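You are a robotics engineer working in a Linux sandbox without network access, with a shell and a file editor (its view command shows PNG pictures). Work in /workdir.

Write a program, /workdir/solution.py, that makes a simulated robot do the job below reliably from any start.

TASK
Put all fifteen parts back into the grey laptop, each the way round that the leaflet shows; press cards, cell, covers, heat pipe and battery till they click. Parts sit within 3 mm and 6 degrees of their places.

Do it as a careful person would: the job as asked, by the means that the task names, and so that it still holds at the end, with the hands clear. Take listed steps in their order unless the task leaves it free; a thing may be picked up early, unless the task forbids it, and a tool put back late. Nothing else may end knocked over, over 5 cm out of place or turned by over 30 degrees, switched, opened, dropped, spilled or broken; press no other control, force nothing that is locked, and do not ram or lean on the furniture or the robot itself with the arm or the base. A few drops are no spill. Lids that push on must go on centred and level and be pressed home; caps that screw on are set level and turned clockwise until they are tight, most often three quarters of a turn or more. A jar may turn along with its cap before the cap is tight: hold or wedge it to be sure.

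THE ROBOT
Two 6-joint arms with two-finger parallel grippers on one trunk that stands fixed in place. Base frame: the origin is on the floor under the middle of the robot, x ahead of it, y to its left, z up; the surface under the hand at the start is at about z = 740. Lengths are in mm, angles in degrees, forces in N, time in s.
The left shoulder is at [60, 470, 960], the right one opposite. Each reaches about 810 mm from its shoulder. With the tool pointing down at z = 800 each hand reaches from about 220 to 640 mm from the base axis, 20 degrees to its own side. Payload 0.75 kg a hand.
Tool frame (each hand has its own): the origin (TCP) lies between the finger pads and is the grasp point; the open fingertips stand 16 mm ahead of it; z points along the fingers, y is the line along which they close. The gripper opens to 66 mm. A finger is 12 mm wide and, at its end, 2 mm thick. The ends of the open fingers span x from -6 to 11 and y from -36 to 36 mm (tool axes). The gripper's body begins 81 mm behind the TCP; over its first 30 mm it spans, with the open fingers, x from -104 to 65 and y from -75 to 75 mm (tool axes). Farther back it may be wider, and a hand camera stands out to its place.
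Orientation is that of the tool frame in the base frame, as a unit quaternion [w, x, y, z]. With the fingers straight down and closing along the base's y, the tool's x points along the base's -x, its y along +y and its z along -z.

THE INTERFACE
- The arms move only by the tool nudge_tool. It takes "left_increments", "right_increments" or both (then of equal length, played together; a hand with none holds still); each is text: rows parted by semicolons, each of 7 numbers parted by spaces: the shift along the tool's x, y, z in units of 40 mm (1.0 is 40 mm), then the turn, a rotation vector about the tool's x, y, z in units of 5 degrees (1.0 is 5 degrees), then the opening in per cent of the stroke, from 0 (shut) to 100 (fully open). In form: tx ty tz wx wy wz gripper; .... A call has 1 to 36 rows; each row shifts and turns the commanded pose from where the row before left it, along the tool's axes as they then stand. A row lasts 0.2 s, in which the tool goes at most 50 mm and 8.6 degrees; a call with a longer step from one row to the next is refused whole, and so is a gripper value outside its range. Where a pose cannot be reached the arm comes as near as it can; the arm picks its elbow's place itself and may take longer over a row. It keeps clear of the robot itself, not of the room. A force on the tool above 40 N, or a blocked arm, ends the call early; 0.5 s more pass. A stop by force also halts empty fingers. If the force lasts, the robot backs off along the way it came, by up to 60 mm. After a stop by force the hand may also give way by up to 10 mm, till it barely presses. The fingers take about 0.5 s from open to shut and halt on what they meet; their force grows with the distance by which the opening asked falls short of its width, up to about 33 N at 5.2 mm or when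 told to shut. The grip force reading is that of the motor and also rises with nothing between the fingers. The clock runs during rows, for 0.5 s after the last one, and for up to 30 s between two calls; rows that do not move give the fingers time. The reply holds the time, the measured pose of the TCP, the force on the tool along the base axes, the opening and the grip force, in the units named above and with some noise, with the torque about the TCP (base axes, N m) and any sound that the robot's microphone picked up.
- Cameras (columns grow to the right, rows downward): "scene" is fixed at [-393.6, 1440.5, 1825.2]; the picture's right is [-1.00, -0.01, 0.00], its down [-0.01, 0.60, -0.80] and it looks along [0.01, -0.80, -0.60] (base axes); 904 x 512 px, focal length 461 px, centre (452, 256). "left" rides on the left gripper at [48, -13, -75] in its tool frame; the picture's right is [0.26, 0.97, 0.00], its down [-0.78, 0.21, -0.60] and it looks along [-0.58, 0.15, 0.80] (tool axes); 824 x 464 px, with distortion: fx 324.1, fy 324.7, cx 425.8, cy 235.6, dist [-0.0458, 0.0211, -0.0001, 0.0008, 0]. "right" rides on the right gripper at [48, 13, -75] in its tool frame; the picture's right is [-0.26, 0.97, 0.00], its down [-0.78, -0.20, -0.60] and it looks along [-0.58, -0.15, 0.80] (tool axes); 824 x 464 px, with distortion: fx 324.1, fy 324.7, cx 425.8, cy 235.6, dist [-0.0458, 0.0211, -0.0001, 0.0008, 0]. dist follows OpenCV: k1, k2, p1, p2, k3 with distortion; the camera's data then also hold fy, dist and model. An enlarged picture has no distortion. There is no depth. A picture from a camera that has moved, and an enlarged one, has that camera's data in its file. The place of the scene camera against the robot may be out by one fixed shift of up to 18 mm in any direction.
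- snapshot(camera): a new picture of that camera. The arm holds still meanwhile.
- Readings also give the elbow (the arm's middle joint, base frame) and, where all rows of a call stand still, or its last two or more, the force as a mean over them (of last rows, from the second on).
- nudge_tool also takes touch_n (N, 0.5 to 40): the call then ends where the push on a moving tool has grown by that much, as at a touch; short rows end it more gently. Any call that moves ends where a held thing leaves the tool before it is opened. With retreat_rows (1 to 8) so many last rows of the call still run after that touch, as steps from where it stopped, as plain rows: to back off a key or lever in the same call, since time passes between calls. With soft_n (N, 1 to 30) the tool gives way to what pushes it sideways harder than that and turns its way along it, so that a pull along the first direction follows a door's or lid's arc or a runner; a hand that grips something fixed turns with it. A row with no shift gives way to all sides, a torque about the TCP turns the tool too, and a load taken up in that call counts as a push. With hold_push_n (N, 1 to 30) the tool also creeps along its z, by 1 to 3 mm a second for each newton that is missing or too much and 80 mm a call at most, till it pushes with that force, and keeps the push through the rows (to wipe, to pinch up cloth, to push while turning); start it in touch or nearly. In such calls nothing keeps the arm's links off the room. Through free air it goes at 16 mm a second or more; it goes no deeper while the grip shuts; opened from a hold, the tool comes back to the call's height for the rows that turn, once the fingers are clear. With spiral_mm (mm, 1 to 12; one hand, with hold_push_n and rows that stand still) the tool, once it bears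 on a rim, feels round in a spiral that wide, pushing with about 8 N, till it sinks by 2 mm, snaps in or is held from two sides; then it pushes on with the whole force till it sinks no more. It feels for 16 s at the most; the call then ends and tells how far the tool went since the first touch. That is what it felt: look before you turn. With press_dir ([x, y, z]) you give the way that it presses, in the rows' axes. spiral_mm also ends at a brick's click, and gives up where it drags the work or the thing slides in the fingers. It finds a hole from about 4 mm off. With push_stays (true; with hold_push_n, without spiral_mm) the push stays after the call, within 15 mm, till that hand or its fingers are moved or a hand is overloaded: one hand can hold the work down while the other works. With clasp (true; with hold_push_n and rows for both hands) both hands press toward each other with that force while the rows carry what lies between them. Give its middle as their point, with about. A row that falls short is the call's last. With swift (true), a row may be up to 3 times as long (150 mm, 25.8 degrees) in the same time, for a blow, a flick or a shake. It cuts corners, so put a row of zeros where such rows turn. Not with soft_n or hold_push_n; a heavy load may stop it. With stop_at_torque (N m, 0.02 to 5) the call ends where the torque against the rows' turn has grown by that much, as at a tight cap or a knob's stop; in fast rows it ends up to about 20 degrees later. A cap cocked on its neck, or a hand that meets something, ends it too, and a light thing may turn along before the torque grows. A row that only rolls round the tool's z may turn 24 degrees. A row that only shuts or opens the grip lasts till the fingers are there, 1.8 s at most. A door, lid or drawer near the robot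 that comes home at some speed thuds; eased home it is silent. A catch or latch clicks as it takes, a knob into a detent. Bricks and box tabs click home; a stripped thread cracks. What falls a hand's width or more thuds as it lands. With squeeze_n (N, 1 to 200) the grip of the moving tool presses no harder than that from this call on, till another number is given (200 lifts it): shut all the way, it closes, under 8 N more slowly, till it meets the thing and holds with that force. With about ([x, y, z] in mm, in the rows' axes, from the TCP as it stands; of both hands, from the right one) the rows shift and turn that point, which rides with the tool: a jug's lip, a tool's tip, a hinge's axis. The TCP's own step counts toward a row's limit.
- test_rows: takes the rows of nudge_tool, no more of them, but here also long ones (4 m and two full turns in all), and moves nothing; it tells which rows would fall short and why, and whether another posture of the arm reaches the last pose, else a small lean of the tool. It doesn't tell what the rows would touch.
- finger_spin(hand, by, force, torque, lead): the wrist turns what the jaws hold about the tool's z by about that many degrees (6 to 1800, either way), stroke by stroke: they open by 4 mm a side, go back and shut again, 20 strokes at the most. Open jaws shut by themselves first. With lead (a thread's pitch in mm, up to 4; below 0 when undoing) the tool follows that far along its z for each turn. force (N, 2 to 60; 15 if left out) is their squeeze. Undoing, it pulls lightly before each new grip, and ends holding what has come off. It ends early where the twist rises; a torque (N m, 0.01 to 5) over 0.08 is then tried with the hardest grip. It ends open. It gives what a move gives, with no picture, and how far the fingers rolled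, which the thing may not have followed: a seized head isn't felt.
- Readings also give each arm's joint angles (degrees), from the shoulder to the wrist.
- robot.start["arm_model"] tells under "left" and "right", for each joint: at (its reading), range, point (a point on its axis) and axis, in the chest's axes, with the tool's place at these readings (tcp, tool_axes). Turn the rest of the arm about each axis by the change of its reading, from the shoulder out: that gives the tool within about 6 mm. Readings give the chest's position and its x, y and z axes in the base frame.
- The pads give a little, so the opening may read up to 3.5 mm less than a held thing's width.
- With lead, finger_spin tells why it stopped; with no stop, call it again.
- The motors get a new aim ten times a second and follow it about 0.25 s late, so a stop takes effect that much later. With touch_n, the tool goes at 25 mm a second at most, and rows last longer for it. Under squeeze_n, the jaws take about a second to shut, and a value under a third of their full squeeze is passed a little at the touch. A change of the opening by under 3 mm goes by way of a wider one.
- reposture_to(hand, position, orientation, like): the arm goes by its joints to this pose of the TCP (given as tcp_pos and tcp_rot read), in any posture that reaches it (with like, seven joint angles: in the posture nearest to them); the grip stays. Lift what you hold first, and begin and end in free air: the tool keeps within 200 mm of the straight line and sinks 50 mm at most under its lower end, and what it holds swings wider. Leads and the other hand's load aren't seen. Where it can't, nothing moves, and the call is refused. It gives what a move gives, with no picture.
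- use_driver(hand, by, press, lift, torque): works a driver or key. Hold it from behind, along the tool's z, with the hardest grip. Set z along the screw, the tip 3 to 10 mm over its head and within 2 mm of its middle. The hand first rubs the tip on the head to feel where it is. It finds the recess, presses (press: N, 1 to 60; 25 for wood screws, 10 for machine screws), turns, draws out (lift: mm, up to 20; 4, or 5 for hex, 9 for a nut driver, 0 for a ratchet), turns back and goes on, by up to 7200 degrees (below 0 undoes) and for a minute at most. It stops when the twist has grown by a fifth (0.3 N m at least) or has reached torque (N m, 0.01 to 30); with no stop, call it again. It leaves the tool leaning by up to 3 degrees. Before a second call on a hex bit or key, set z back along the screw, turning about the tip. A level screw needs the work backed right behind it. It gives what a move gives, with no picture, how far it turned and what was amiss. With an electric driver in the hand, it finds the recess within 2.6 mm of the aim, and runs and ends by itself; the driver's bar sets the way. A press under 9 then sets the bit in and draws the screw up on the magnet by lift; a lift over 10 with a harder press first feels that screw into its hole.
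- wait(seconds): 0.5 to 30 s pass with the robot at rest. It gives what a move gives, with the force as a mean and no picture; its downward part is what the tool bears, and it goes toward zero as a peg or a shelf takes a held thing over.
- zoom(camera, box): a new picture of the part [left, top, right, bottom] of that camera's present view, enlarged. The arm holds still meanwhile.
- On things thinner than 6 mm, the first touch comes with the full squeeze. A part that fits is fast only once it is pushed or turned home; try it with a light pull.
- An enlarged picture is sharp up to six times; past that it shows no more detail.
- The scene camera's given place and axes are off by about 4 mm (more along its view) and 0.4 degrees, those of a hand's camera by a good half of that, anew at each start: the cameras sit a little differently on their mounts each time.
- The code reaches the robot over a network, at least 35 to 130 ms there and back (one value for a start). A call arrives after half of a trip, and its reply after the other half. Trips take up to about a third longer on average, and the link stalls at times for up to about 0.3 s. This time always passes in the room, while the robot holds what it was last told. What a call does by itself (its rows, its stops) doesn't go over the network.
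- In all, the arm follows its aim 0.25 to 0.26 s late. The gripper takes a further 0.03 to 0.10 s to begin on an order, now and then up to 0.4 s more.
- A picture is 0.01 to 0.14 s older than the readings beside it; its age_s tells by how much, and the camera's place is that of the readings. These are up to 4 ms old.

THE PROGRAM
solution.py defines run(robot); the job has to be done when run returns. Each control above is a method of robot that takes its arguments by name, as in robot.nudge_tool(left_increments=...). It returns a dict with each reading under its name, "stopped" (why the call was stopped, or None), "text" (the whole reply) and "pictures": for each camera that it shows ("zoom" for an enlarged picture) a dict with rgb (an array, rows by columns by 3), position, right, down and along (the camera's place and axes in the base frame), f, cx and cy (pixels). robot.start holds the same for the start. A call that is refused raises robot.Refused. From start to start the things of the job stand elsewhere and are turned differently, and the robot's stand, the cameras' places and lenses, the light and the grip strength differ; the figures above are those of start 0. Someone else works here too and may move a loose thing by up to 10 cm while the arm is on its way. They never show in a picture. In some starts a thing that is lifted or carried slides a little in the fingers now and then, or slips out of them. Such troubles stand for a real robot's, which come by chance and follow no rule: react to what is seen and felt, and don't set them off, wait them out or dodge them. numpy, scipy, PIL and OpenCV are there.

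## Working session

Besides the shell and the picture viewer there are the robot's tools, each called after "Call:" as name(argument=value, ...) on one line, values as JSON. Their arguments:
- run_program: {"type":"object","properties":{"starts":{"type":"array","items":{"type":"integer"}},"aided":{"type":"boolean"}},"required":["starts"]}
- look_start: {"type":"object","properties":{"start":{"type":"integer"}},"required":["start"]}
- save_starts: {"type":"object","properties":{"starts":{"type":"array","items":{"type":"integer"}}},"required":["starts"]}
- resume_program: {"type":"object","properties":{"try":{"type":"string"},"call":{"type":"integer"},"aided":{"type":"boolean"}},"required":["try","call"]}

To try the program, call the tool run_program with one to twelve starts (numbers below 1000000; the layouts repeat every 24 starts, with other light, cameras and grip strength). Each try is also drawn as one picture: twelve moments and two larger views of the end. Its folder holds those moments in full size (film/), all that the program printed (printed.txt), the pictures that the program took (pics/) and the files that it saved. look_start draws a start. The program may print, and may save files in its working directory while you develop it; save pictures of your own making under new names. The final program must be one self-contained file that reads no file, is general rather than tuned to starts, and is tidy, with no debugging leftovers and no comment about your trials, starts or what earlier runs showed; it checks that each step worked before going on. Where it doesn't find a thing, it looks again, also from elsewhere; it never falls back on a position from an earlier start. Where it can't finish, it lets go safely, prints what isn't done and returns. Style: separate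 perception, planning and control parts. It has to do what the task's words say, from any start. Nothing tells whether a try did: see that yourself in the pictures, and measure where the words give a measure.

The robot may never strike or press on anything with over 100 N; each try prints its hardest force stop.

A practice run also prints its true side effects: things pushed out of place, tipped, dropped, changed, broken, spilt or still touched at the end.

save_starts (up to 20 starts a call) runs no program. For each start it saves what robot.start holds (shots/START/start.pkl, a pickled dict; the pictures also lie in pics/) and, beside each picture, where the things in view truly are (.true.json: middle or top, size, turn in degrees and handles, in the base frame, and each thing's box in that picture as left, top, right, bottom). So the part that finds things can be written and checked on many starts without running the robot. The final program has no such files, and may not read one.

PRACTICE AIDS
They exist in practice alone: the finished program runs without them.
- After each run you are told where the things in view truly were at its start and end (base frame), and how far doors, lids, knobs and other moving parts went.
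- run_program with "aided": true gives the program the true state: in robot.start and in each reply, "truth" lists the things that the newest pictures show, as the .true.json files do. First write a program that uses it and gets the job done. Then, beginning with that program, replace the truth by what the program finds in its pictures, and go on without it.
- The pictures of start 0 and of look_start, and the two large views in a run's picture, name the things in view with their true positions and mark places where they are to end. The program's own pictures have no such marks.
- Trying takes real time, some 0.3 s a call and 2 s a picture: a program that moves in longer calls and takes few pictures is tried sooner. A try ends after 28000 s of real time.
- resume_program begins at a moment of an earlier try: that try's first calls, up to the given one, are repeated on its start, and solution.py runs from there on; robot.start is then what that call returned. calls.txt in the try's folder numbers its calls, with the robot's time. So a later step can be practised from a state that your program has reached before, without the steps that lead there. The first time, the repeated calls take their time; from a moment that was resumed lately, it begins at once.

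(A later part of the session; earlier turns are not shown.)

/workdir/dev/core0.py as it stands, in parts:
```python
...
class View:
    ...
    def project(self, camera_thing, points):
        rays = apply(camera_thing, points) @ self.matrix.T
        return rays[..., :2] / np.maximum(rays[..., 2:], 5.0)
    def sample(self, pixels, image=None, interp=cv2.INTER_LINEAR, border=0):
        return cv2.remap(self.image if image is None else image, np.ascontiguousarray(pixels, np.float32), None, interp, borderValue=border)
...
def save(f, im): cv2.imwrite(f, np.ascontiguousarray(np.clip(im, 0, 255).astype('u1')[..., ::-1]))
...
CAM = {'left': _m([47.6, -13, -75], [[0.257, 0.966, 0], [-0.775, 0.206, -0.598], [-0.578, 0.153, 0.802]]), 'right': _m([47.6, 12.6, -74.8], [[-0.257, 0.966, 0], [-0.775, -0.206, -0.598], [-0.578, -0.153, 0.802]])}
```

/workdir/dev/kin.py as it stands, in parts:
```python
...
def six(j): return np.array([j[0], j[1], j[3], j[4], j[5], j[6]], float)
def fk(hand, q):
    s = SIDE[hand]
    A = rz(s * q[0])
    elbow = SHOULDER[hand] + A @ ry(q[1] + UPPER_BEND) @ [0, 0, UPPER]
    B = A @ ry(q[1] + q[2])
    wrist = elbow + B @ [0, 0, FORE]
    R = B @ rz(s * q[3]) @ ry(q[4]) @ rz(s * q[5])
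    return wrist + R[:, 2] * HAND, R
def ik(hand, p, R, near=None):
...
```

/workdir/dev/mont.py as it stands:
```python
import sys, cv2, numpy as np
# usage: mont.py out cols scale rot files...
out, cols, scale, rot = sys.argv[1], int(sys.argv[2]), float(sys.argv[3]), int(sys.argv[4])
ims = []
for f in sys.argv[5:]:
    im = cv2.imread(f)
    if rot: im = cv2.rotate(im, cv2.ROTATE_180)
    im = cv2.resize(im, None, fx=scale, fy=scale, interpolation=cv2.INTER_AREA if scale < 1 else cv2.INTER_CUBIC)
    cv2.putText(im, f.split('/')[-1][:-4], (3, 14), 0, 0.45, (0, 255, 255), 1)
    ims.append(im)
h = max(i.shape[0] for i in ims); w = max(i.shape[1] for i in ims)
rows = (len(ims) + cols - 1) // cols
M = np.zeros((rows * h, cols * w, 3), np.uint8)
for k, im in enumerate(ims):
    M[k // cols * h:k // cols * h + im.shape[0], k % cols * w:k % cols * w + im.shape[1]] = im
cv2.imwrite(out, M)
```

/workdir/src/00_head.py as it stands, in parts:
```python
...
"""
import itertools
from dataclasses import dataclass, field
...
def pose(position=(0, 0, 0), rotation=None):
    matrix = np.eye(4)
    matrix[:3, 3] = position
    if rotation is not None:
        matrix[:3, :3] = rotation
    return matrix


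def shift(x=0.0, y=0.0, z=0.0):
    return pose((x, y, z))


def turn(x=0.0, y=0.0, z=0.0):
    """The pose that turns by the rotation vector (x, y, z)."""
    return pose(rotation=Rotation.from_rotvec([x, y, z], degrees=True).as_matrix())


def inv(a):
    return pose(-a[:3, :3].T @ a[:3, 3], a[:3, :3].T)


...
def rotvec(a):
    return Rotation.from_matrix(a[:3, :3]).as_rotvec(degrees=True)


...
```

View /tmp/v/a.png

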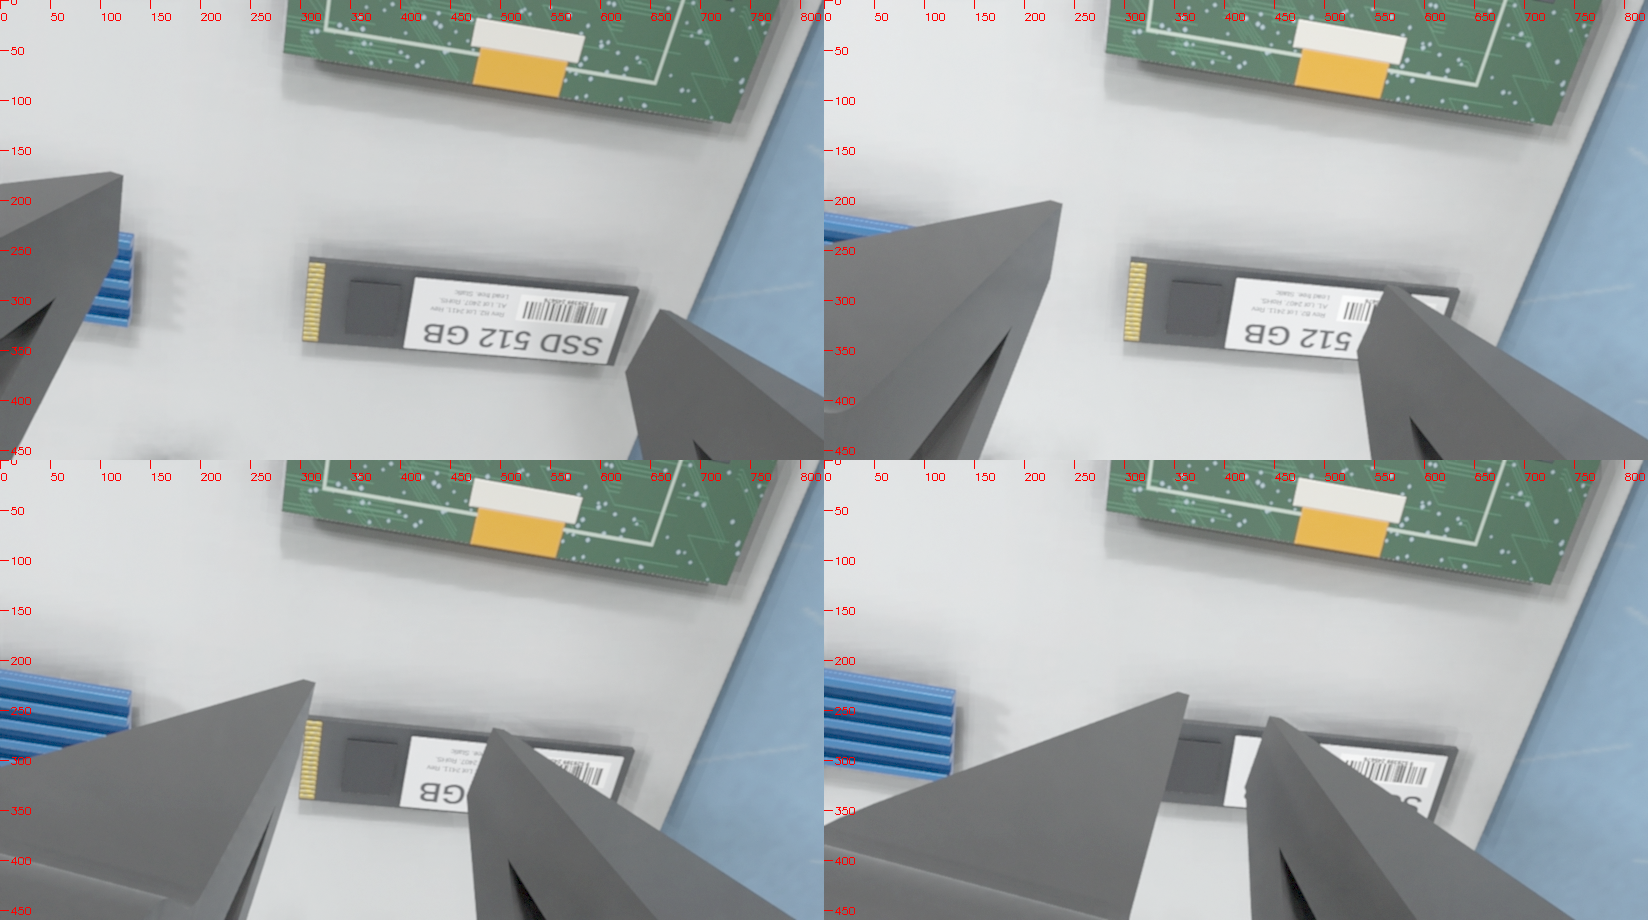

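```bash
cd /workdir; cat > /tmp/p.py <<'E'
exec(open('src/00_head.py').read()); exec(open('dev/core0.py').read())
from scipy.optimize import least_squares
L8 = pickle.load(open('runs/008_start0/log.pkl','rb')); L6 = pickle.load(open('runs/006_start0/log.pkl','rb'))
vz=View(L8[16]['pic']); vf=View(L8[23]['pic']); C=inv(CAM['left'])
def tri(obs):
    def res(p):
        return np.concatenate([v.project(C,[p[0],s*(p[1]+g/2),p[2]])-px for v,s,g,px in obs])
    r=least_squares(res,[5,0,16.]); return r.x, np.abs(r.fun).max().round(1)
F=lambda x,y,b=0:np.array([(x+.5)/1.7-.5,(y-789*b+.5)/1.7-.5])
print('A in top',tri([(vz,-1,66,(122,176)),(vz,-1,39.6,(238,203)),(vz,-1,21.8,(314,222)),(vz,-1,9.9,(365,235))]))
print('B in top',tri([(vz,1,66,(660,309)),(vz,1,39.6,(562,285)),(vz,1,21.8,(493,268)),(vz,1,9.9,(445,256))]))
print('A out top',tri([(vz,-1,66,(111,171.5)),(vz,-1,39.6,(227,200)),(vz,-1,21.8,(304,219))]))
print('A in low',tri([(vz,-1,66,(118,253)),(vz,-1,39.6,(226,277))]))
print('B in low',tri([(vz,1,66,(625,372)),(vz,1,39.6,(533,351)),(vz,1,21.8,(467,335)),(vz,1,9.9,(422,324))]))
print('B knee', tri([(vf,1,66,F(1190,552)),(vf,1,0,F(858,1277,1))]))
print('B hollow tip', tri([(vf,1,66,F(940,430)),(vz,1,39.6,(586,417)),(vz,1,21.8,(508,398)),(vz,1,9.9,(456,386))]))
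print('B hollow knee', tri([(vf,1,66,F(1153,647)),(vf,1,0,F(830,1392,1))]))
print('B hollow round', tri([(vf,1,66,F(1350,745)),(vf,1,0,F(920,1470,1))]))
# joint offset model
exec(open('dev/base.py').read()); P4=pose; exec(open('dev/kin.py').read()); pose=P4
T6=pickle.load(open('dev/T006.pkl','rb')); T8=pickle.load(open('dev/T008.pkl','rb'))
obs=[(l['hand'],View(l['pic']).read,T) for l,T in list(zip(L6,T6))[1::2]]+[(L8[k]['hand'],View(L8[k]['pic']).read,T) for k,T in T8.items()]
lap=shift(445.5,30,750)@turn(z=-90)
for h in ('left','right'):
    O=[(r,T) for hh,r,T in obs if hh==h]
    Q=[ik(h,(r@inv(CAM[h]))[:3,3],(r@inv(CAM[h]))[:3,:3]) for r,T in O]
    def res(x,mode):
        out=[]
        for q,(r,T) in zip(Q,O):
            dq=x[:6].copy()
            if mode>=1: dq[1]+=x[12]*np.sin(np.radians(q[1]+11.3)); dq[2]+=x[13]*np.sin(np.radians(q[1]+q[2]))
            p,R=fk(h,q+dq); cam=pose(p,R)@CAM[h]@shift(*x[6:9])@turn(*x[9:12])
            E=inv(cam)@(shift(*x[14:17])@lap@turn(*x[17:20]))@inv(T)
            out+= [*E[:3,3],*(rotvec(E)*3)]
        return np.r_[out, x[:6]/3*0.5, x[6:9]/2.5*0.5, x[9:12]/0.25*0.5,x[12:14]/2*0.5,x[14:17]/2*.5,x[17:20]/0.2*.5]
    for mode in (0,1):
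        s=least_squares(res,np.zeros(20),args=(mode,)); print(h,mode,s.x); print(s.fun[:6*len(O)].reshape(-1,6)/[1,1,1,3,3,3])
    print(np.array(Q).round(0))
E
python /tmp/p.py
```

```text
A in top (array([ 6.78, -1.44, 13.12]), np.float64(0.8))
B in top (array([ 6.61,  1.58, 12.93]), np.float64(0.4))
A out top (array([ 6.7 , -0.13, 13.55]), np.float64(0.6))
A in low (array([-4.18, -1.35, 15.15]), np.float64(0.4))
B in low (array([-3.53,  1.8 , 13.41]), np.float64(1.0))
B knee (array([ 18.36,   6.36, -42.59]), np.float64(0.3))
B hollow tip (array([ 0.93,  3.18, -5.42]), np.float64(1.4))
B hollow knee (array([  8.95,   6.9 , -46.95]), np.float64(2.4))
B hollow round (array([ 18.07,   7.18, -58.42]), np.float64(1.2))
left 0 [ 0.55 -0.2  -0.02 -2.71  1.78 -3.87 -1.15 -3.78  0.31 -0.02 -0.05  0.01 -0.   -0.   -3.87  1.45  2.38  0.55 -0.04  0.2 ]
[[ 0.06  1.1  -0.09  0.13 -0.03 -0.04]
 [-0.6  -0.6   0.03 -0.41  0.04  0.01]
 [ 0.56  0.27 -0.35  0.04  0.   -0.01]
 [ 0.23 -0.29 -0.02 -0.27  0.05  0.01]
 [ 0.63  0.16 -0.17  0.1  -0.06 -0.07]
 [-0.75 -0.55 -0.18  0.02  0.02 -0.02]
 [-0.99 -0.11  0.26 -0.05 -0.    0.07]
 [-0.21  0.65 -0.04  0.14  0.03 -0.03]
 [ 0.21 -0.2   0.28 -0.04  0.01 -0.05]
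 [ 0.31  0.15  0.27  0.01  0.03 -0.15]
 [-0.19 -0.3  -0.25  0.16 -0.06  0.06]
 [-0.14 -0.23  0.22  0.07 -0.05  0.11]
 [ 0.84 -0.2   0.05  0.09 -0.    0.11]]
left 1 [ 0.56  0.06 -0.03 -2.72  1.79 -3.87 -1.15 -3.97  0.65 -0.03 -0.05  0.01 -0.21 -0.17 -3.34  0.88  1.84  0.57 -0.06  0.2 ]
[[ 0.12  1.1  -0.02  0.13 -0.03 -0.04]
 [-0.68 -0.53 -0.11 -0.37  0.05  0.02]
 [ 0.58  0.16 -0.14  0.03 -0.02 -0.01]
 [ 0.19 -0.45  0.06 -0.27  0.03  0.01]
 [ 0.56  0.08 -0.08  0.11 -0.06 -0.09]
 [-0.81 -0.46 -0.28  0.01  0.04  0.  ]
 [-0.95 -0.12  0.08 -0.06 -0.    0.07]
 [-0.11  0.65  0.02  0.15  0.03 -0.02]
 [ 0.23 -0.19  0.14 -0.04  0.   -0.07]
 [ 0.16  0.3   0.26 -0.02  0.02 -0.19]
 [-0.05 -0.16 -0.23  0.15 -0.04  0.11]
 [-0.12 -0.19  0.19  0.06 -0.04  0.12]
 [ 0.86 -0.35  0.16  0.11  0.    0.09]]
[[  42.   30.   76.   -7.   61. -155.]
 [  52.   19.   96.  -10.   54. -143.]
 [  52.   38.   64.  -14.   60. -143.]
 [  59.   34.   72.  -11.   64. -137.]
 [  24.   34.   77.   25.   62.  -78.]
 [  30.   18.  106.   29.   49.  -78.]
 [  48.   23.   99.   -3.   29.    5.]
 [  67.   26.   87.  -22.   61.   77.]
 [  50.   22.   97.  -20.   52.   61.]
 [  55.   21.  123.  -86.   25.  118.]
 [  25.   24.  118.   65.   39. -119.]
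 [  34.   30.  107.   69.   17.  -88.]
 [  16.   41.   85.   50.   53. -104.]]
right 0 [ 1.3   0.52 -2.31 -1.15  2.42  4.9   6.71 -2.39  3.86 -0.44 -0.48 -0.39  0.   -0.   -2.56  3.68  2.31  1.62 -0.75 -0.48]
[[  0.36   3.27   0.9   -0.02   0.87   0.53]
 [ -0.01  -0.05   1.76  -0.94   0.76   0.74]
 [ -5.64   0.83  -7.57  -0.68  -0.06   0.12]
 [ -3.81  -1.21  -6.05  -0.49  -0.45   0.37]
 [-11.55   1.05   3.53   1.17  -0.41  -0.3 ]
 [ 10.03  -5.68  -3.93   0.8   -0.54  -1.15]
 [ 10.89   1.7   11.51  -0.04  -0.4   -0.48]]
right 1 [ 1.39  2.93 -4.6  -1.18  2.13  5.03  6.17 -2.51  3.11 -0.44 -0.56 -0.44 -3.19  2.56 -2.24  4.78 -0.15  1.68 -0.73 -0.52]
[[  0.64   3.26   0.7    0.14   0.84   0.61]
 [  0.26   0.82  -0.06  -0.67   0.55   0.74]
 [ -5.39   0.28  -5.98  -0.75   0.1    0.1 ]
 [ -2.55   0.74  -6.27  -0.87  -0.37   0.14]
 [-10.56   3.66   3.08   1.01  -0.2    0.18]
 [  7.23  -7.33  -3.79   0.66  -0.77  -1.47]
 [ 10.63  -1.53  12.44   0.29  -0.4   -0.5 ]]
[[  47.   31.   75.  -11.   57. -148.]
 [  56.   24.   87.  -10.   57. -140.]
 [  27.   35.   73.   26.   62.  -73.]
 [  34.   21.  101.   28.   49.  -73.]
 [  64.   20.  100.  -22.   55.   75.]
 [  55.   26.  118.  -80.   25.  112.]
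 [  44.   36.   88.   15.   16.  -20.]]
```

```bash
cd /workdir; sed -i 's/for k,T in T8.items()\]/for k,T in T8.items() if k<30]/' /tmp/p.py; python /tmp/p.py | grep -A6 "^right 0"; cat > /tmp/q.py <<'E'
import pickle, numpy as np
exec(open('dev/base.py').read()); exec(open('dev/kin.py').read())
np.set_printoptions(suppress=True, precision=2, linewidth=220)
L = pickle.load(open('runs/007_start0/log.pkl','rb'))
def jac(h,q):
    p,R=fk(h,q); J=[]
    for e in np.eye(6):
        p2,R2=fk(h,q+e*1e-3); J.append(np.r_[(p2-p)/1000, Rot.from_matrix(R2@R.T).as_rotvec()]/np.radians(1e-3))
    return np.array(J).T
for half in (0,1):
    E,T=[],[]
    for j,q,r in L[half*108:(half+1)*108]:
        m=six(r['left_joint angles']); E.append(q-m); T.append(jac('left',m).T@np.r_[r['left_ft_force'],r['left_ft_torque']])
    E,T=np.array(E),np.array(T)
    for j in range(6):
        a,b=np.polyfit(np.radians(E[:,j]),T[:,j],1); print(half,j,'kp',round(a,1),'bias Nm',round(b,2),'zero at err',round(-np.degrees(b/a),2),'resid',np.std(T[:,j]-a*np.radians(E[:,j])-b).round(2),'tau range',T[:,j].min().round(2),T[:,j].max().round(2), 'err range',E[:,j].min().round(2),E[:,j].max().round(2))
    for j in range(6):
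        print(j,'err',E[j*18:j*18+18,j]); print('  tau',T[j*18:j*18+18,j])
print(L[0][2].keys())
E
python /tmp/q.py
```

```text
right 0 [-0.52 -0.44 -0.02  0.93  1.59  2.14  0.83  0.45  2.92 -0.08  0.07  0.06 -0.    0.   -3.11 -1.75  0.79  0.64 -0.26 -0.15]
[[-0.48  1.14  0.33  0.2   0.01 -0.01]
 [ 0.16 -0.91 -0.71 -0.51 -0.12  0.03]
 [-0.18 -0.28  0.33  0.14  0.03 -0.12]
 [ 0.37 -0.48 -0.19  0.07  0.06 -0.05]
 [ 0.17  0.54  0.36  0.06  0.05  0.19]]
right 1 [-0.56 -0.74  0.88  1.    1.63  2.08  0.93  0.58  2.89 -0.08  0.08  0.07  0.55 -1.05 -3.07 -1.66  1.03  0.59 -0.22 -0.15]
0 0 kp -57.3 bias Nm 0.03 zero at err 0.03 resid 0.31 tau range -0.73 0.96 err range -0.27 0.33
0 1 kp -38.4 bias Nm -0.16 zero at err -0.23 resid 1.0 tau range -2.68 2.79 err range -2.18 0.62
0 2 kp -546.7 bias Nm 3.61 zero at err 0.38 resid 1.55 tau range -4.65 5.61 err range -0.17 0.93
0 3 kp -9.2 bias Nm 0.05 zero at err 0.29 resid 0.13 tau range -0.29 0.46 err range -0.1 0.5
0 4 kp -178.1 bias Nm -0.63 zero at err -0.2 resid 1.21 tau range -2.71 3.63 err range -0.65 0.35
0 5 kp -2.0 bias Nm -0.0 zero at err -0.06 resid 0.04 tau range -0.11 0.14 err range -0.67 0.13
0 err [ 0.13  0.13  0.13  0.33  0.33  0.23 -0.17 -0.27  0.03 -0.17 -0.17  0.03 -0.07 -0.17 -0.07  0.33  0.33  0.13]
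  tau [ 0.04 -0.28 -0.13 -0.51 -0.22 -0.07 -0.13  0.18  0.17  0.96  0.54  0.44 -0.3   0.26  0.49 -0.17 -0.2   0.05]
1 err [ 0.42  0.52  0.52  0.52  0.52  0.42  0.02 -0.38 -0.78 -1.18 -1.48 -1.88 -1.98 -2.18 -2.18 -1.78 -1.38 -0.98]
  tau [-0.26 -2.68 -1.5  -0.8  -1.19 -0.21  1.29 -0.59  1.13  1.05  2.41  1.92  1.48  2.79  1.94  1.49  0.66 -0.84]
2 err [ 0.63  0.63  0.53  0.73  0.53  0.63  0.23 -0.07  0.03  0.03  0.13  0.03  0.03  0.23 -0.07  0.33  0.73  0.93]
  tau [-4.39 -4.1  -2.7  -4.65 -3.81 -4.41  3.43  4.15  3.37  3.07  1.7   3.61  3.41  0.74  4.21 -2.44 -2.6  -2.31]
3 err [ 0.3  0.4  0.5  0.5  0.5  0.4  0.   0.   0.1  0.1 -0.1  0.3 -0.1  0.3 -0.1  0.3  0.4  0.5]
  tau [ 0.13 -0.14 -0.18  0.18 -0.04 -0.08  0.13 -0.04  0.08  0.11  0.13 -0.05  0.15  0.18  0.19 -0.1  -0.28 -0.27]
4 err [ 0.15  0.05 -0.05  0.35  0.35 -0.05 -0.25 -0.55 -0.25 -0.55 -0.35 -0.55 -0.25 -0.65 -0.55 -0.15  0.25  0.15]
  tau [-1.13 -0.6  -0.04 -2.2  -0.78 -0.23 -0.05  0.83 -0.38  0.78 -0.46  0.05 -0.37  1.2   0.29 -0.07 -1.16 -0.82]
5 err [ 0.13  0.13  0.13  0.13  0.13  0.13 -0.47 -0.47 -0.67 -0.47 -0.27 -0.67 -0.17 -0.57 -0.27  0.13 -0.07 -0.07]
  tau [ 0.01  0.02 -0.01  0.04 -0.01 -0.02 -0.   -0.01  0.07  0.07 -0.02  0.08  0.06  0.06  0.02  0.    0.04  0.01]
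1 0 kp -28.8 bias Nm 0.0 zero at err 0.01 resid 0.7 tau range -1.51 1.78 err range -0.05 0.35
1 1 kp -29.9 bias Nm -0.24 zero at err -0.46 resid 1.84 tau range -3.14 4.4 err range -3.07 0.13
1 2 kp -215.6 bias Nm 3.94 zero at err 1.05 resid 3.16 tau range -7.03 7.52 err range 0.32 1.62
1 3 kp -5.2 bias Nm 0.03 zero at err 0.38 resid 0.17 tau range -0.46 0.31 err range 0.11 1.01
1 4 kp -160.8 bias Nm -1.77 zero at err -0.63 resid 2.21 tau range -5.81 5.34 err range -1.07 -0.17
1 5 kp -5.5 bias Nm -0.02 zero at err -0.16 resid 0.04 tau range -0.08 0.1 err range -1.02 0.08
0 err [ 0.15  0.15  0.15  0.05  0.15  0.25  0.05  0.05 -0.05 -0.05 -0.05 -0.05 -0.05 -0.05 -0.05  0.25  0.35  0.35]
  tau [ 1.3   1.78 -0.63 -0.42 -0.24 -0.82  0.67 -0.64 -0.86  0.46  0.25  0.9   1.05  0.91  1.29  0.31  0.26  0.01]
1 err [-0.27  0.13  0.13 -0.27 -0.07 -0.17 -0.67 -1.07 -1.37 -1.87 -2.17 -2.57 -2.77 -2.97 -3.07 -2.57 -2.07 -1.67]
  tau [ 0.02 -2.55 -1.44  2.14 -1.46  3.12  0.29 -1.52  4.24  1.3  -2.2   0.59 -1.24  4.    4.4  -1.01  2.28 -0.85]
2 err [1.02 1.42 1.62 1.02 0.82 1.12 0.82 0.42 0.42 0.52 1.12 0.72 1.12 1.02 0.82 1.22 1.42 1.42]
  tau [-5.71 -3.57 -5.38 -2.93 -0.33  4.86  1.98  0.18  2.5   4.61 -0.48  3.15  5.67  5.74  1.9   0.83 -4.63 -2.45]
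3 err [0.91 1.01 0.81 0.81 0.91 1.01 0.61 0.31 0.81 0.51 0.31 0.71 0.41 0.41 0.11 0.51 0.91 1.01]
  tau [ 0.16  0.08 -0.12  0.01 -0.14  0.13  0.    0.22 -0.17  0.07  0.22 -0.19  0.31  0.2   0.14  0.16 -0.16 -0.03]
4 err [-0.37 -0.27 -0.57 -0.67 -0.67 -0.77 -0.87 -0.87 -0.97 -0.97 -0.97 -0.87 -0.57 -0.97 -0.97 -0.67 -0.37 -0.37]
  tau [ 0.33 -1.07  2.15  1.98  1.9   2.34  0.5   0.94  0.77  0.95 -1.58 -1.44 -3.15  0.76 -0.53  1.65 -2.25  2.15]
5 err [-0.22  0.08  0.08 -0.12 -0.02  0.08 -0.32 -0.42 -0.82 -0.62 -0.72 -1.02 -0.32 -0.52 -0.72 -0.32 -0.42  0.08]
  tau [ 0.02 -0.07  0.01  0.01 -0.08  0.02  0.02  0.06  0.06  0.1   0.09  0.1  -0.06  0.09  0.07  0.05  0.01 -0.07]
dict_keys(['stopped', 'time_s', 'left_tcp_pos', 'left_tcp_rot', 'left_ft_force', 'left_ft_torque', 'left_finger_gap', 'left_grip_force', 'left_joint angles', 'left_elbow', 'right_tcp_pos', 'right_tcp_rot', 'right_ft_force', 'right_ft_torque', 'right_finger_gap', 'right_grip_force', 'right_joint angles', 'right_elbow', "left joints allow a turn about the tool's z of", 'chest position', 'chest axes'])
```

```bash
cd /workdir; cat > dev/truth.py <<'E'
import json, glob, numpy as np
def truth(s):
    out = {}
    for f in sorted(glob.glob(f'/workdir/shots/{s}/pics/*.true.json')):
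        d = json.load(open(f))
        for t in (d if isinstance(d, list) else d['things']): out[(t['name'], tuple(t['centre']))] = t
    return list(out.values())
E
cat > /tmp/p.py <<'E'
exec(open('src/00_head.py').read()); exec(open('dev/core0.py').read()); exec(open('dev/truth.py').read())
import collections
by=collections.defaultdict(list)
for s in range(24):
    T=truth(s); st=pickle.load(open(f'shots/{s}/start.pkl','rb'))
    lap=[t for t in T if t['name']=='grey laptop']
    print(s, lap[0]['centre'] if lap else None, len(T), st['left_tcp_pos'], st['right_tcp_pos'], st['chest position'], [ (t['name'][:9],t['centre'][:2],t['yaw']) for t in T if t['name'] in('cooling fan',)])
    for t in T: by[t['name'],t['centre'][1]>100].append(t['centre'])
for k,v in sorted(by.items()): print(k,len(v),np.min(v,0),np.max(v,0))
ims=[]
for s in (0,1,2,3,4,5,7,13):
    st=pickle.load(open(f'shots/{s}/start.pkl','rb')); v=View(st['pictures']['scene'])
    ims.append(cv2.resize(v.image[120:420,0:400],None,fx=1.2,fy=1.2,interpolation=cv2.INTER_CUBIC))
save('/tmp/v/a.png',np.vstack([np.hstack(ims[:4]),np.hstack(ims[4:])]))
E
python /tmp/p.py
```

```text
0 None 16 [422.0, 396.1, 972.7] [353.7, 2.2, 970.2] [-0.1, -0.0, 960.1] [('cooling f', [700.0, 305.0], 60.0), ('cooling f', [536.0, -216.0], -114.0)]
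1 None 16 [460.0, 340.4, 1002.9] [350.4, -47.0, 997.9] [-0.1, 0.1, 960.1] [('cooling f', [698.0, 292.0], -64.0), ('cooling f', [606.0, -256.0], 176.0)]
2 None 16 [363.3, 207.5, 1053.6] [350.9, -45.6, 1025.2] [0.0, 0.0, 960.0] [('cooling f', [432.0, 239.0], -166.0), ('cooling f', [672.0, -315.0], -47.0)]
3 None 16 [413.3, 321.5, 1078.7] [352.9, -27.5, 989.2] [-0.0, 0.2, 959.9] [('cooling f', [675.0, 238.0], -108.0), ('cooling f', [640.0, -267.0], 75.0)]
4 None 16 [366.9, 355.4, 976.8] [387.8, -627.2, 1038.0] [0.1, 0.0, 960.1] [('cooling f', [511.0, 285.0], -25.0), ('cooling f', [638.0, -326.0], -176.0)]
5 None 16 [390.7, 334.3, 1071.2] [346.8, -71.5, 983.8] [-0.1, 0.1, 959.9] [('cooling f', [472.0, 244.0], -86.0), ('cooling f', [584.0, -355.0], 19.0)]
6 None 16 [285.6, 347.5, 1046.8] [288.8, -2.8, 948.1] [0.2, 0.0, 960.0] [('cooling f', [379.0, 299.0], 101.0), ('cooling f', [483.0, -179.0], 105.0)]
7 None 16 [349.3, 403.5, 1068.5] [288.5, 14.9, 947.8] [0.1, -0.1, 960.2] [('cooling f', [596.0, 355.0], -130.0), ('cooling f', [415.0, -342.0], 75.0)]
8 None 16 [392.1, 399.5, 979.1] [286.8, -41.6, 1074.6] [0.2, 0.0, 960.0] [('cooling f', [312.0, 217.0], 106.0), ('cooling f', [475.0, -248.0], 88.0)]
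9 None 16 [399.5, 270.9, 1049.1] [283.1, -62.2, 1066.9] [-0.1, -0.1, 960.0] [('cooling f', [539.0, 362.0], 143.0), ('cooling f', [521.0, -419.0], -73.0)]
10 None 16 [305.3, 371.7, 1046.7] [289.4, -26.4, 1051.6] [0.0, -0.0, 959.9] [('cooling f', [439.0, 315.0], -162.0), ('cooling f', [275.0, -172.0], -119.0)]
11 None 16 [341.2, 311.1, 989.8] [289.7, 4.8, 1050.1] [0.2, 0.1, 960.0] [('cooling f', [379.0, 326.0], -101.0), ('cooling f', [605.0, -395.0], -101.0)]
12 None 16 [418.0, 409.1, 994.9] [398.9, -593.8, 933.7] [-0.1, 0.0, 960.1] [('cooling f', [714.0, 381.0], -100.0), ('cooling f', [501.0, -407.0], -90.0)]
13 None 16 [352.0, 465.8, 1044.6] [289.7, 2.9, 1004.8] [0.0, -0.0, 960.1] [('cooling f', [448.0, 409.0], 168.0), ('cooling f', [662.0, -313.0], -86.0)]
14 None 16 [440.8, 344.6, 981.2] [351.6, -39.2, 986.1] [-0.2, -0.0, 960.1] [('cooling f', [664.0, 236.0], 2.0), ('cooling f', [582.0, -460.0], 179.0)]
15 None 16 [354.1, 453.4, 1024.9] [288.4, 24.6, 948.0] [0.0, 0.1, 960.0] [('cooling f', [399.0, 306.0], -19.0), ('cooling f', [562.0, -165.0], -124.0)]
16 None 16 [386.0, 411.6, 974.2] [289.7, -8.0, 1010.3] [-0.0, -0.0, 960.0] [('cooling f', [696.0, 237.0], 52.0), ('cooling f', [610.0, -224.0], 169.0)]
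17 None 16 [347.9, 232.1, 1077.1] [282.8, -64.7, 1035.9] [0.0, 0.0, 959.9] [('cooling f', [414.0, 461.0], -126.0), ('cooling f', [533.0, -512.0], 12.0)]
18 None 16 [338.4, 344.3, 995.0] [286.3, 39.2, 947.7] [0.1, 0.0, 960.0] [('cooling f', [565.0, 311.0], -84.0), ('cooling f', [713.0, -190.0], 92.0)]
19 None 16 [432.6, 353.0, 1040.5] [395.7, -603.4, 957.8] [-0.2, -0.0, 960.0] [('cooling f', [474.0, 348.0], -97.0), ('cooling f', [538.0, -472.0], 122.0)]
20 None 16 [353.4, 310.1, 1051.7] [289.3, -27.3, 1078.6] [0.0, 0.1, 960.0] [('cooling f', [394.0, 307.0], 28.0), ('cooling f', [451.0, -458.0], -179.0)]
21 None 16 [306.2, 322.8, 1057.1] [289.8, 12.3, 1034.5] [-0.1, -0.2, 959.9] [('cooling f', [470.0, 391.0], 46.0), ('cooling f', [691.0, -272.0], 84.0)]
22 None 16 [334.8, 251.8, 1051.7] [288.0, -30.2, 1036.5] [0.0, -0.1, 959.8] [('cooling f', [365.0, 240.0], -86.0), ('cooling f', [679.0, -372.0], 172.0)]
23 None 16 [415.6, 378.1, 1054.7] [350.4, -43.9, 988.7] [0.0, -0.1, 960.0] [('cooling f', [432.0, 281.0], -93.0), ('cooling f', [753.0, -311.0], -29.0)]
('black drive card', True) 24 [438. 299. 754.] [575. 525. 754.]
('blue heat spreader', True) 24 [435. 186. 754.] [579. 412. 754.]
('clock cell', True) 24 [506. 223. 754.] [645. 455. 754.]
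('cooling fan', False) 24 [ 275. -512.  744.] [ 753. -165.  749.]
('cooling fan', True) 24 [312. 217. 744.] [714. 461. 749.]
('copper heat pipe', False) 21 [255. -64. 754.] [407.  98. 754.]
('copper heat pipe', True) 3 [267. 101. 754.] [349. 139. 754.]
('green memory module', False) 48 [ 344. -446.  754.] [ 585. -133.  754.]
('laptop speaker', False) 23 [ 213. -566.  745.] [ 673. -140.  750.]
('laptop speaker', True) 24 [282. 168. 745.] [764. 632. 750.]
('laptop touchpad', True) 24 [358. 300. 754.] [496. 529. 754.]
('perforated shield', False) 24 [ 253. -489.  747.] [ 586. -155.  749.]
('pipe rest', False) 13 [261. -58. 747.] [372.  97. 747.]
('pipe rest', True) 2 [273. 116. 747.] [355. 138. 747.]
('red port board', False) 24 [ 503. -390.  756.] [ 737. -185.  756.]
('slim battery', True) 24 [230. 212. 748.] [412. 482. 749.]
('touchpad bracket', False) 1 [ 415. -830.  756.] [ 415. -830.  756.]
('white wireless card', True) 22 [499. 158. 754.] [647. 393. 754.]
('wide parts board', True) 11 [395. 302. 746.] [532. 405. 746.]
```

View /tmp/v/a.png

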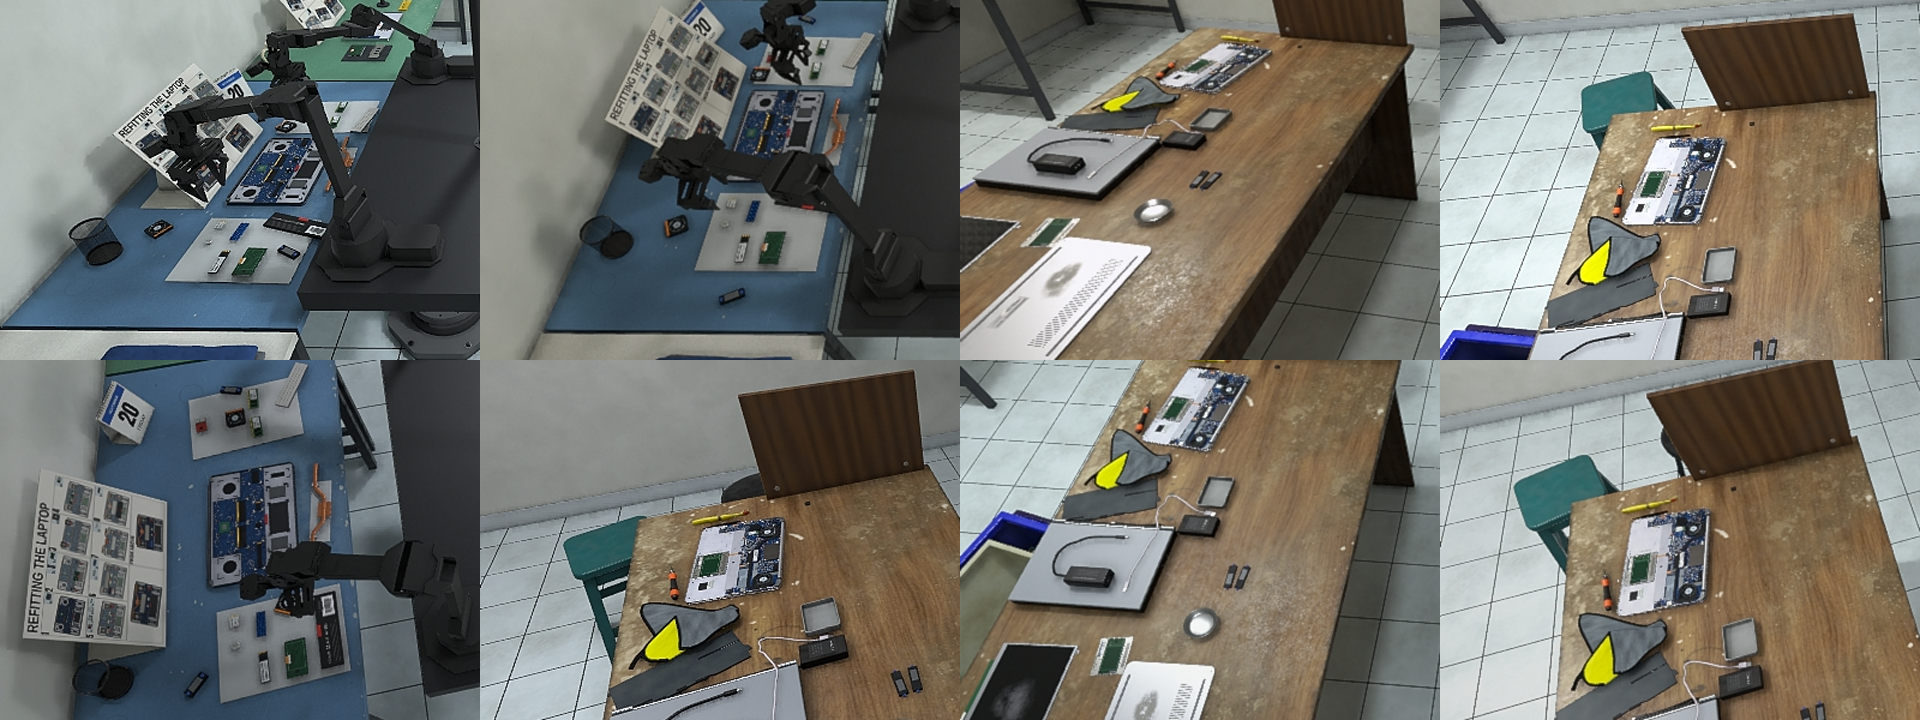

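```bash
cd /workdir; cat > /tmp/p.py <<'E'
exec(open('src/00_head.py').read()); exec(open('dev/core0.py').read()); exec(open('dev/truth.py').read())
def ray(v,px): return v.read[:3,3], v.read[:3,:3]@np.linalg.solve(v.matrix,[*px,1])
v=View(pickle.load(open('shots/0/start.pkl','rb'))['pictures']['scene'])
for px in ((249,361),(403,363),(254,378),(424,168),(310,168)):
    o,d=ray(v,px); print(px,[ (o+d*(z-o[2])/d[2]).round(0) for z in (833,800,770,740)])
ims=[]
for s in (0,2,4,6,7,12,15,18):
    v=View(pickle.load(open(f'shots/{s}/start.pkl','rb'))['pictures']['scene']); print(s,v.read[:3,3])
    U,V=np.meshgrid(np.arange(750,-750,-3.),np.arange(1000,0,-3.))
    for z in (833,):
        im=v.sample(v.project(inv(v.read),np.stack([V,U,np.full_like(U,z)],-1))); im=np.ascontiguousarray((255*(im/255)**.7).clip(0,255).astype('u1'))
        for x in (100,200,300): cv2.line(im,(0,int((1000-x)/3)),(30,int((1000-x)/3)),(255,0,0)); cv2.line(im,(240,int((1000-x)/3)),(260,int((1000-x)/3)),(255,0,0))
        ims.append(im)
save('/tmp/v/a.png',np.vstack([np.hstack(ims[:4]),np.hstack(ims[4:])]))
E
python /tmp/p.py; python dev/mont.py /tmp/v/b.png 3 0.7 0 shots/{6,7,15,18,12,19}/pics/000_right.png
```

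```text
(249, 361) [array([175., 602., 833.]), array([194., 574., 800.]), array([212., 548., 770.]), array([229., 523., 740.])]
(403, 363) [array([-250.,  604.,  833.]), array([-245.,  576.,  800.]), array([-241.,  550.,  770.]), array([-237.,  525.,  740.])]
(254, 378) [array([141., 659., 833.]), array([159., 633., 800.]), array([175., 610., 770.]), array([191., 586., 740.])]
(424, 168) [array([-235., -601.,  833.]), array([-230., -669.,  800.]), array([-225., -731.,  770.]), array([-221., -792.,  740.])]
(310, 168) [array([ 317., -594.,  833.]), array([ 340., -662.,  800.]), array([ 362., -723.,  770.]), array([ 383., -785.,  740.])]
0 [-393.6 1440.5 1825.2]
2 [   -8.7 -1458.5  1686.1]
4 [ -49.6  849.5 2270.9]
6 [-1052.6 -1524.9  2034.1]
7 [-304.3 -918.9 2217.3]
12 [ -598.2 -1294.1  1987.2]
15 [-1304.8 -1284.5  2111.2]
18 [-375.8 1486.2 2319.7]
```

View /tmp/v/a.png

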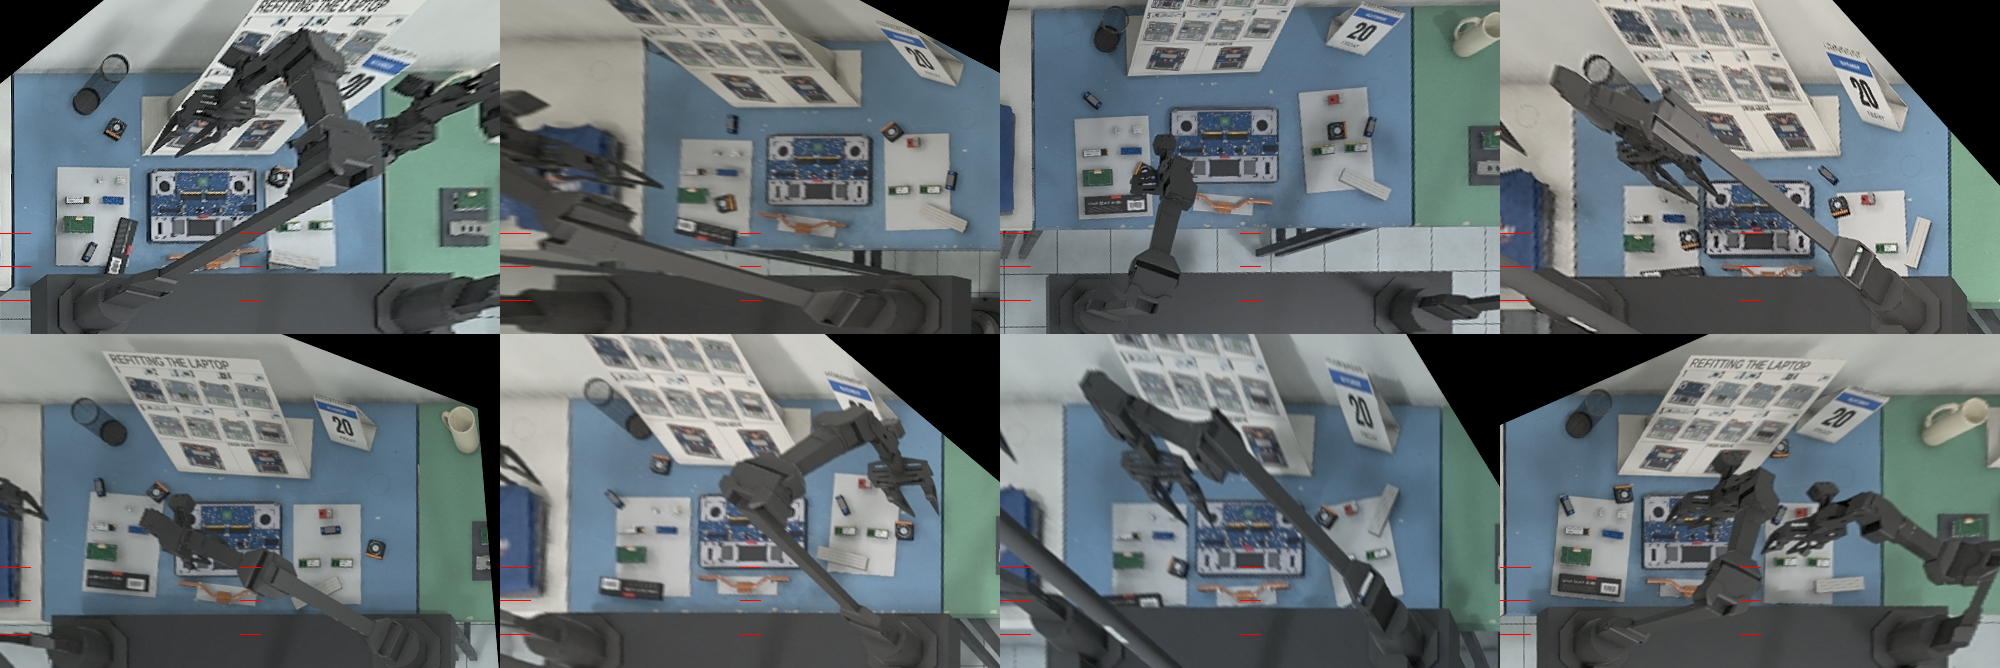

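```bash
cd /workdir; cat > src/20_kin.py <<'E'

# ---------------------------------------------------------------- kinematics

UPPER_ARM, UPPER_ARM_BEND, FOREARM, HAND = 305.94, 11.31, 300.0, 199.8
SHOULDER = {'left': np.array([60.0, 470.0, 960.0]), 'right': np.array([60.0, -470.0, 960.0])}
SENSE = {'left': -1.0, 'right': 1.0}
LOWEST_JOINTS = np.array([-120.0, -80.0, 24.0, -140.0, 14.0, -168.0])
HIGHEST_JOINTS = np.array([120.0, 67.0, 170.0, 140.0, 120.0, 168.0])


def about_y(angle):
    c, s = math.cos(math.radians(angle)), math.sin(math.radians(angle))
    return np.array([[c, 0, s], [0, 1, 0], [-s, 0, c]])


def about_z(angle):
    c, s = math.cos(math.radians(angle)), math.sin(math.radians(angle))
    return np.array([[c, -s, 0], [s, c, 0], [0, 0, 1]])


def forward(side, q):
    """The tool's pose at the joint angles q."""
    sense = SENSE[side]
    waist = about_z(sense * q[0])
    upper, fore = waist @ about_y(q[1] + UPPER_ARM_BEND), waist @ about_y(q[1] + q[2])
    tool = fore @ about_z(sense * q[3]) @ about_y(q[4]) @ about_z(sense * q[5])
    return pose(SHOULDER[side] + UPPER_ARM * upper[:, 2] + FOREARM * fore[:, 2] + HAND * tool[:, 2], tool)


def inverse(side, tool):
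    """The joint angles (elbow up, wrist bent down) for a pose of the tool, or None beyond reach."""
    sense = SENSE[side]
    x, y, z = tool[:3, 3] - HAND * tool[:3, 2] - SHOULDER[side]
    cosine = (x * x + y * y + z * z - UPPER_ARM ** 2 - FOREARM ** 2) / (2 * UPPER_ARM * FOREARM)
    if abs(cosine) > 1:
        return None
    bend = math.acos(cosine)
    waist = math.degrees(math.atan2(y, x))
    upper = math.atan2(math.hypot(x, y), z) - math.atan2(FOREARM * math.sin(bend), UPPER_ARM + FOREARM * cosine)
    wrist = (about_z(waist) @ about_y(math.degrees(upper + bend))).T @ tool[:3, :3]
    return np.array([sense * waist, math.degrees(upper) - UPPER_ARM_BEND, math.degrees(bend) + UPPER_ARM_BEND,
                     sense * math.degrees(math.atan2(wrist[1, 2], wrist[0, 2])),
                     math.degrees(math.acos(min(wrist[2, 2], 1.0))),
                     sense * math.degrees(math.atan2(wrist[2, 1], -wrist[2, 0]))])


def facing(heading, pitch):
    """A downward tool with its camera toward heading, leaning so that the camera rises with pitch."""
    return pose(rotation=about_z(heading) @ np.diag([1.0, -1.0, -1.0]) @ about_y(pitch))
E
sed -i 's/^import itertools/import itertools\nimport math/' src/00_head.py
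cat > /tmp/p.py <<'E'
exec(open('src/00_head.py').read()); exec(open('dev/core0.py').read()); exec(open('src/20_kin.py').read())
from scipy.optimize import least_squares
# finger hull fit against silhouettes
L8 = pickle.load(open('runs/008_start0/log.pkl','rb')); L6 = pickle.load(open('runs/006_start0/log.pkl','rb'))
vl=View(L6[0]['pic']); vl.image=np.mean([View(l['pic']).image for l in L6 if l['hand']=='left' and 'dist' in l['pic']],0)
vr=View(L6[18]['pic']); vr.image=np.mean([View(l['pic']).image for l in L6 if l['hand']=='right' and 'dist' in l['pic']],0)
M={'left':shift(-1.1,-1.5,2.7)@CAM['left'],'right':shift(0,0,0)@CAM['right']}
BLADE=np.array([[5.6,0,15.7],[5.6,1.4,15.9],[-5,0,16.3],[-5,1.4,16.3],[17.3,4.9,-40],[17.3,19,-38],[-10,9,-75],[-10,24,-75],[17,24,-75],[17,9,-75]])
KNUCKLE=np.array([[x,y,z] for x,z in ((17.3,-40),(23,-44),(29,-50),(31.5,-58),(29,-66),(24,-76),(5,-76)) for y in (6,22.5)])
ims=[]
for v,h,g in ((vl,'left',66),(vr,'right',66),(View(L8[23]['pic']),'left',0),(View(L8[18]['pic']),'left',39.6)):
    im=np.ascontiguousarray((255*(v.image.clip(0)/255)**0.55).clip(0,255).astype('u1'))[:460]
    for s in (-1,1):
        for P in (BLADE,KNUCKLE):
            px=v.project(inv(M[h]),(P+[0,g/2,0])*[1,s,1]); hull=cv2.convexHull((px*16).astype('i4')); cv2.polylines(im,[hull],True,(255,0,255),1,cv2.LINE_AA,4)
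    ims.append(im)
save('/tmp/v/a.png', np.vstack([np.hstack(ims[:2]),np.hstack(ims[2:])]))
E
python /tmp/p.py
```

```text
(no output)
```

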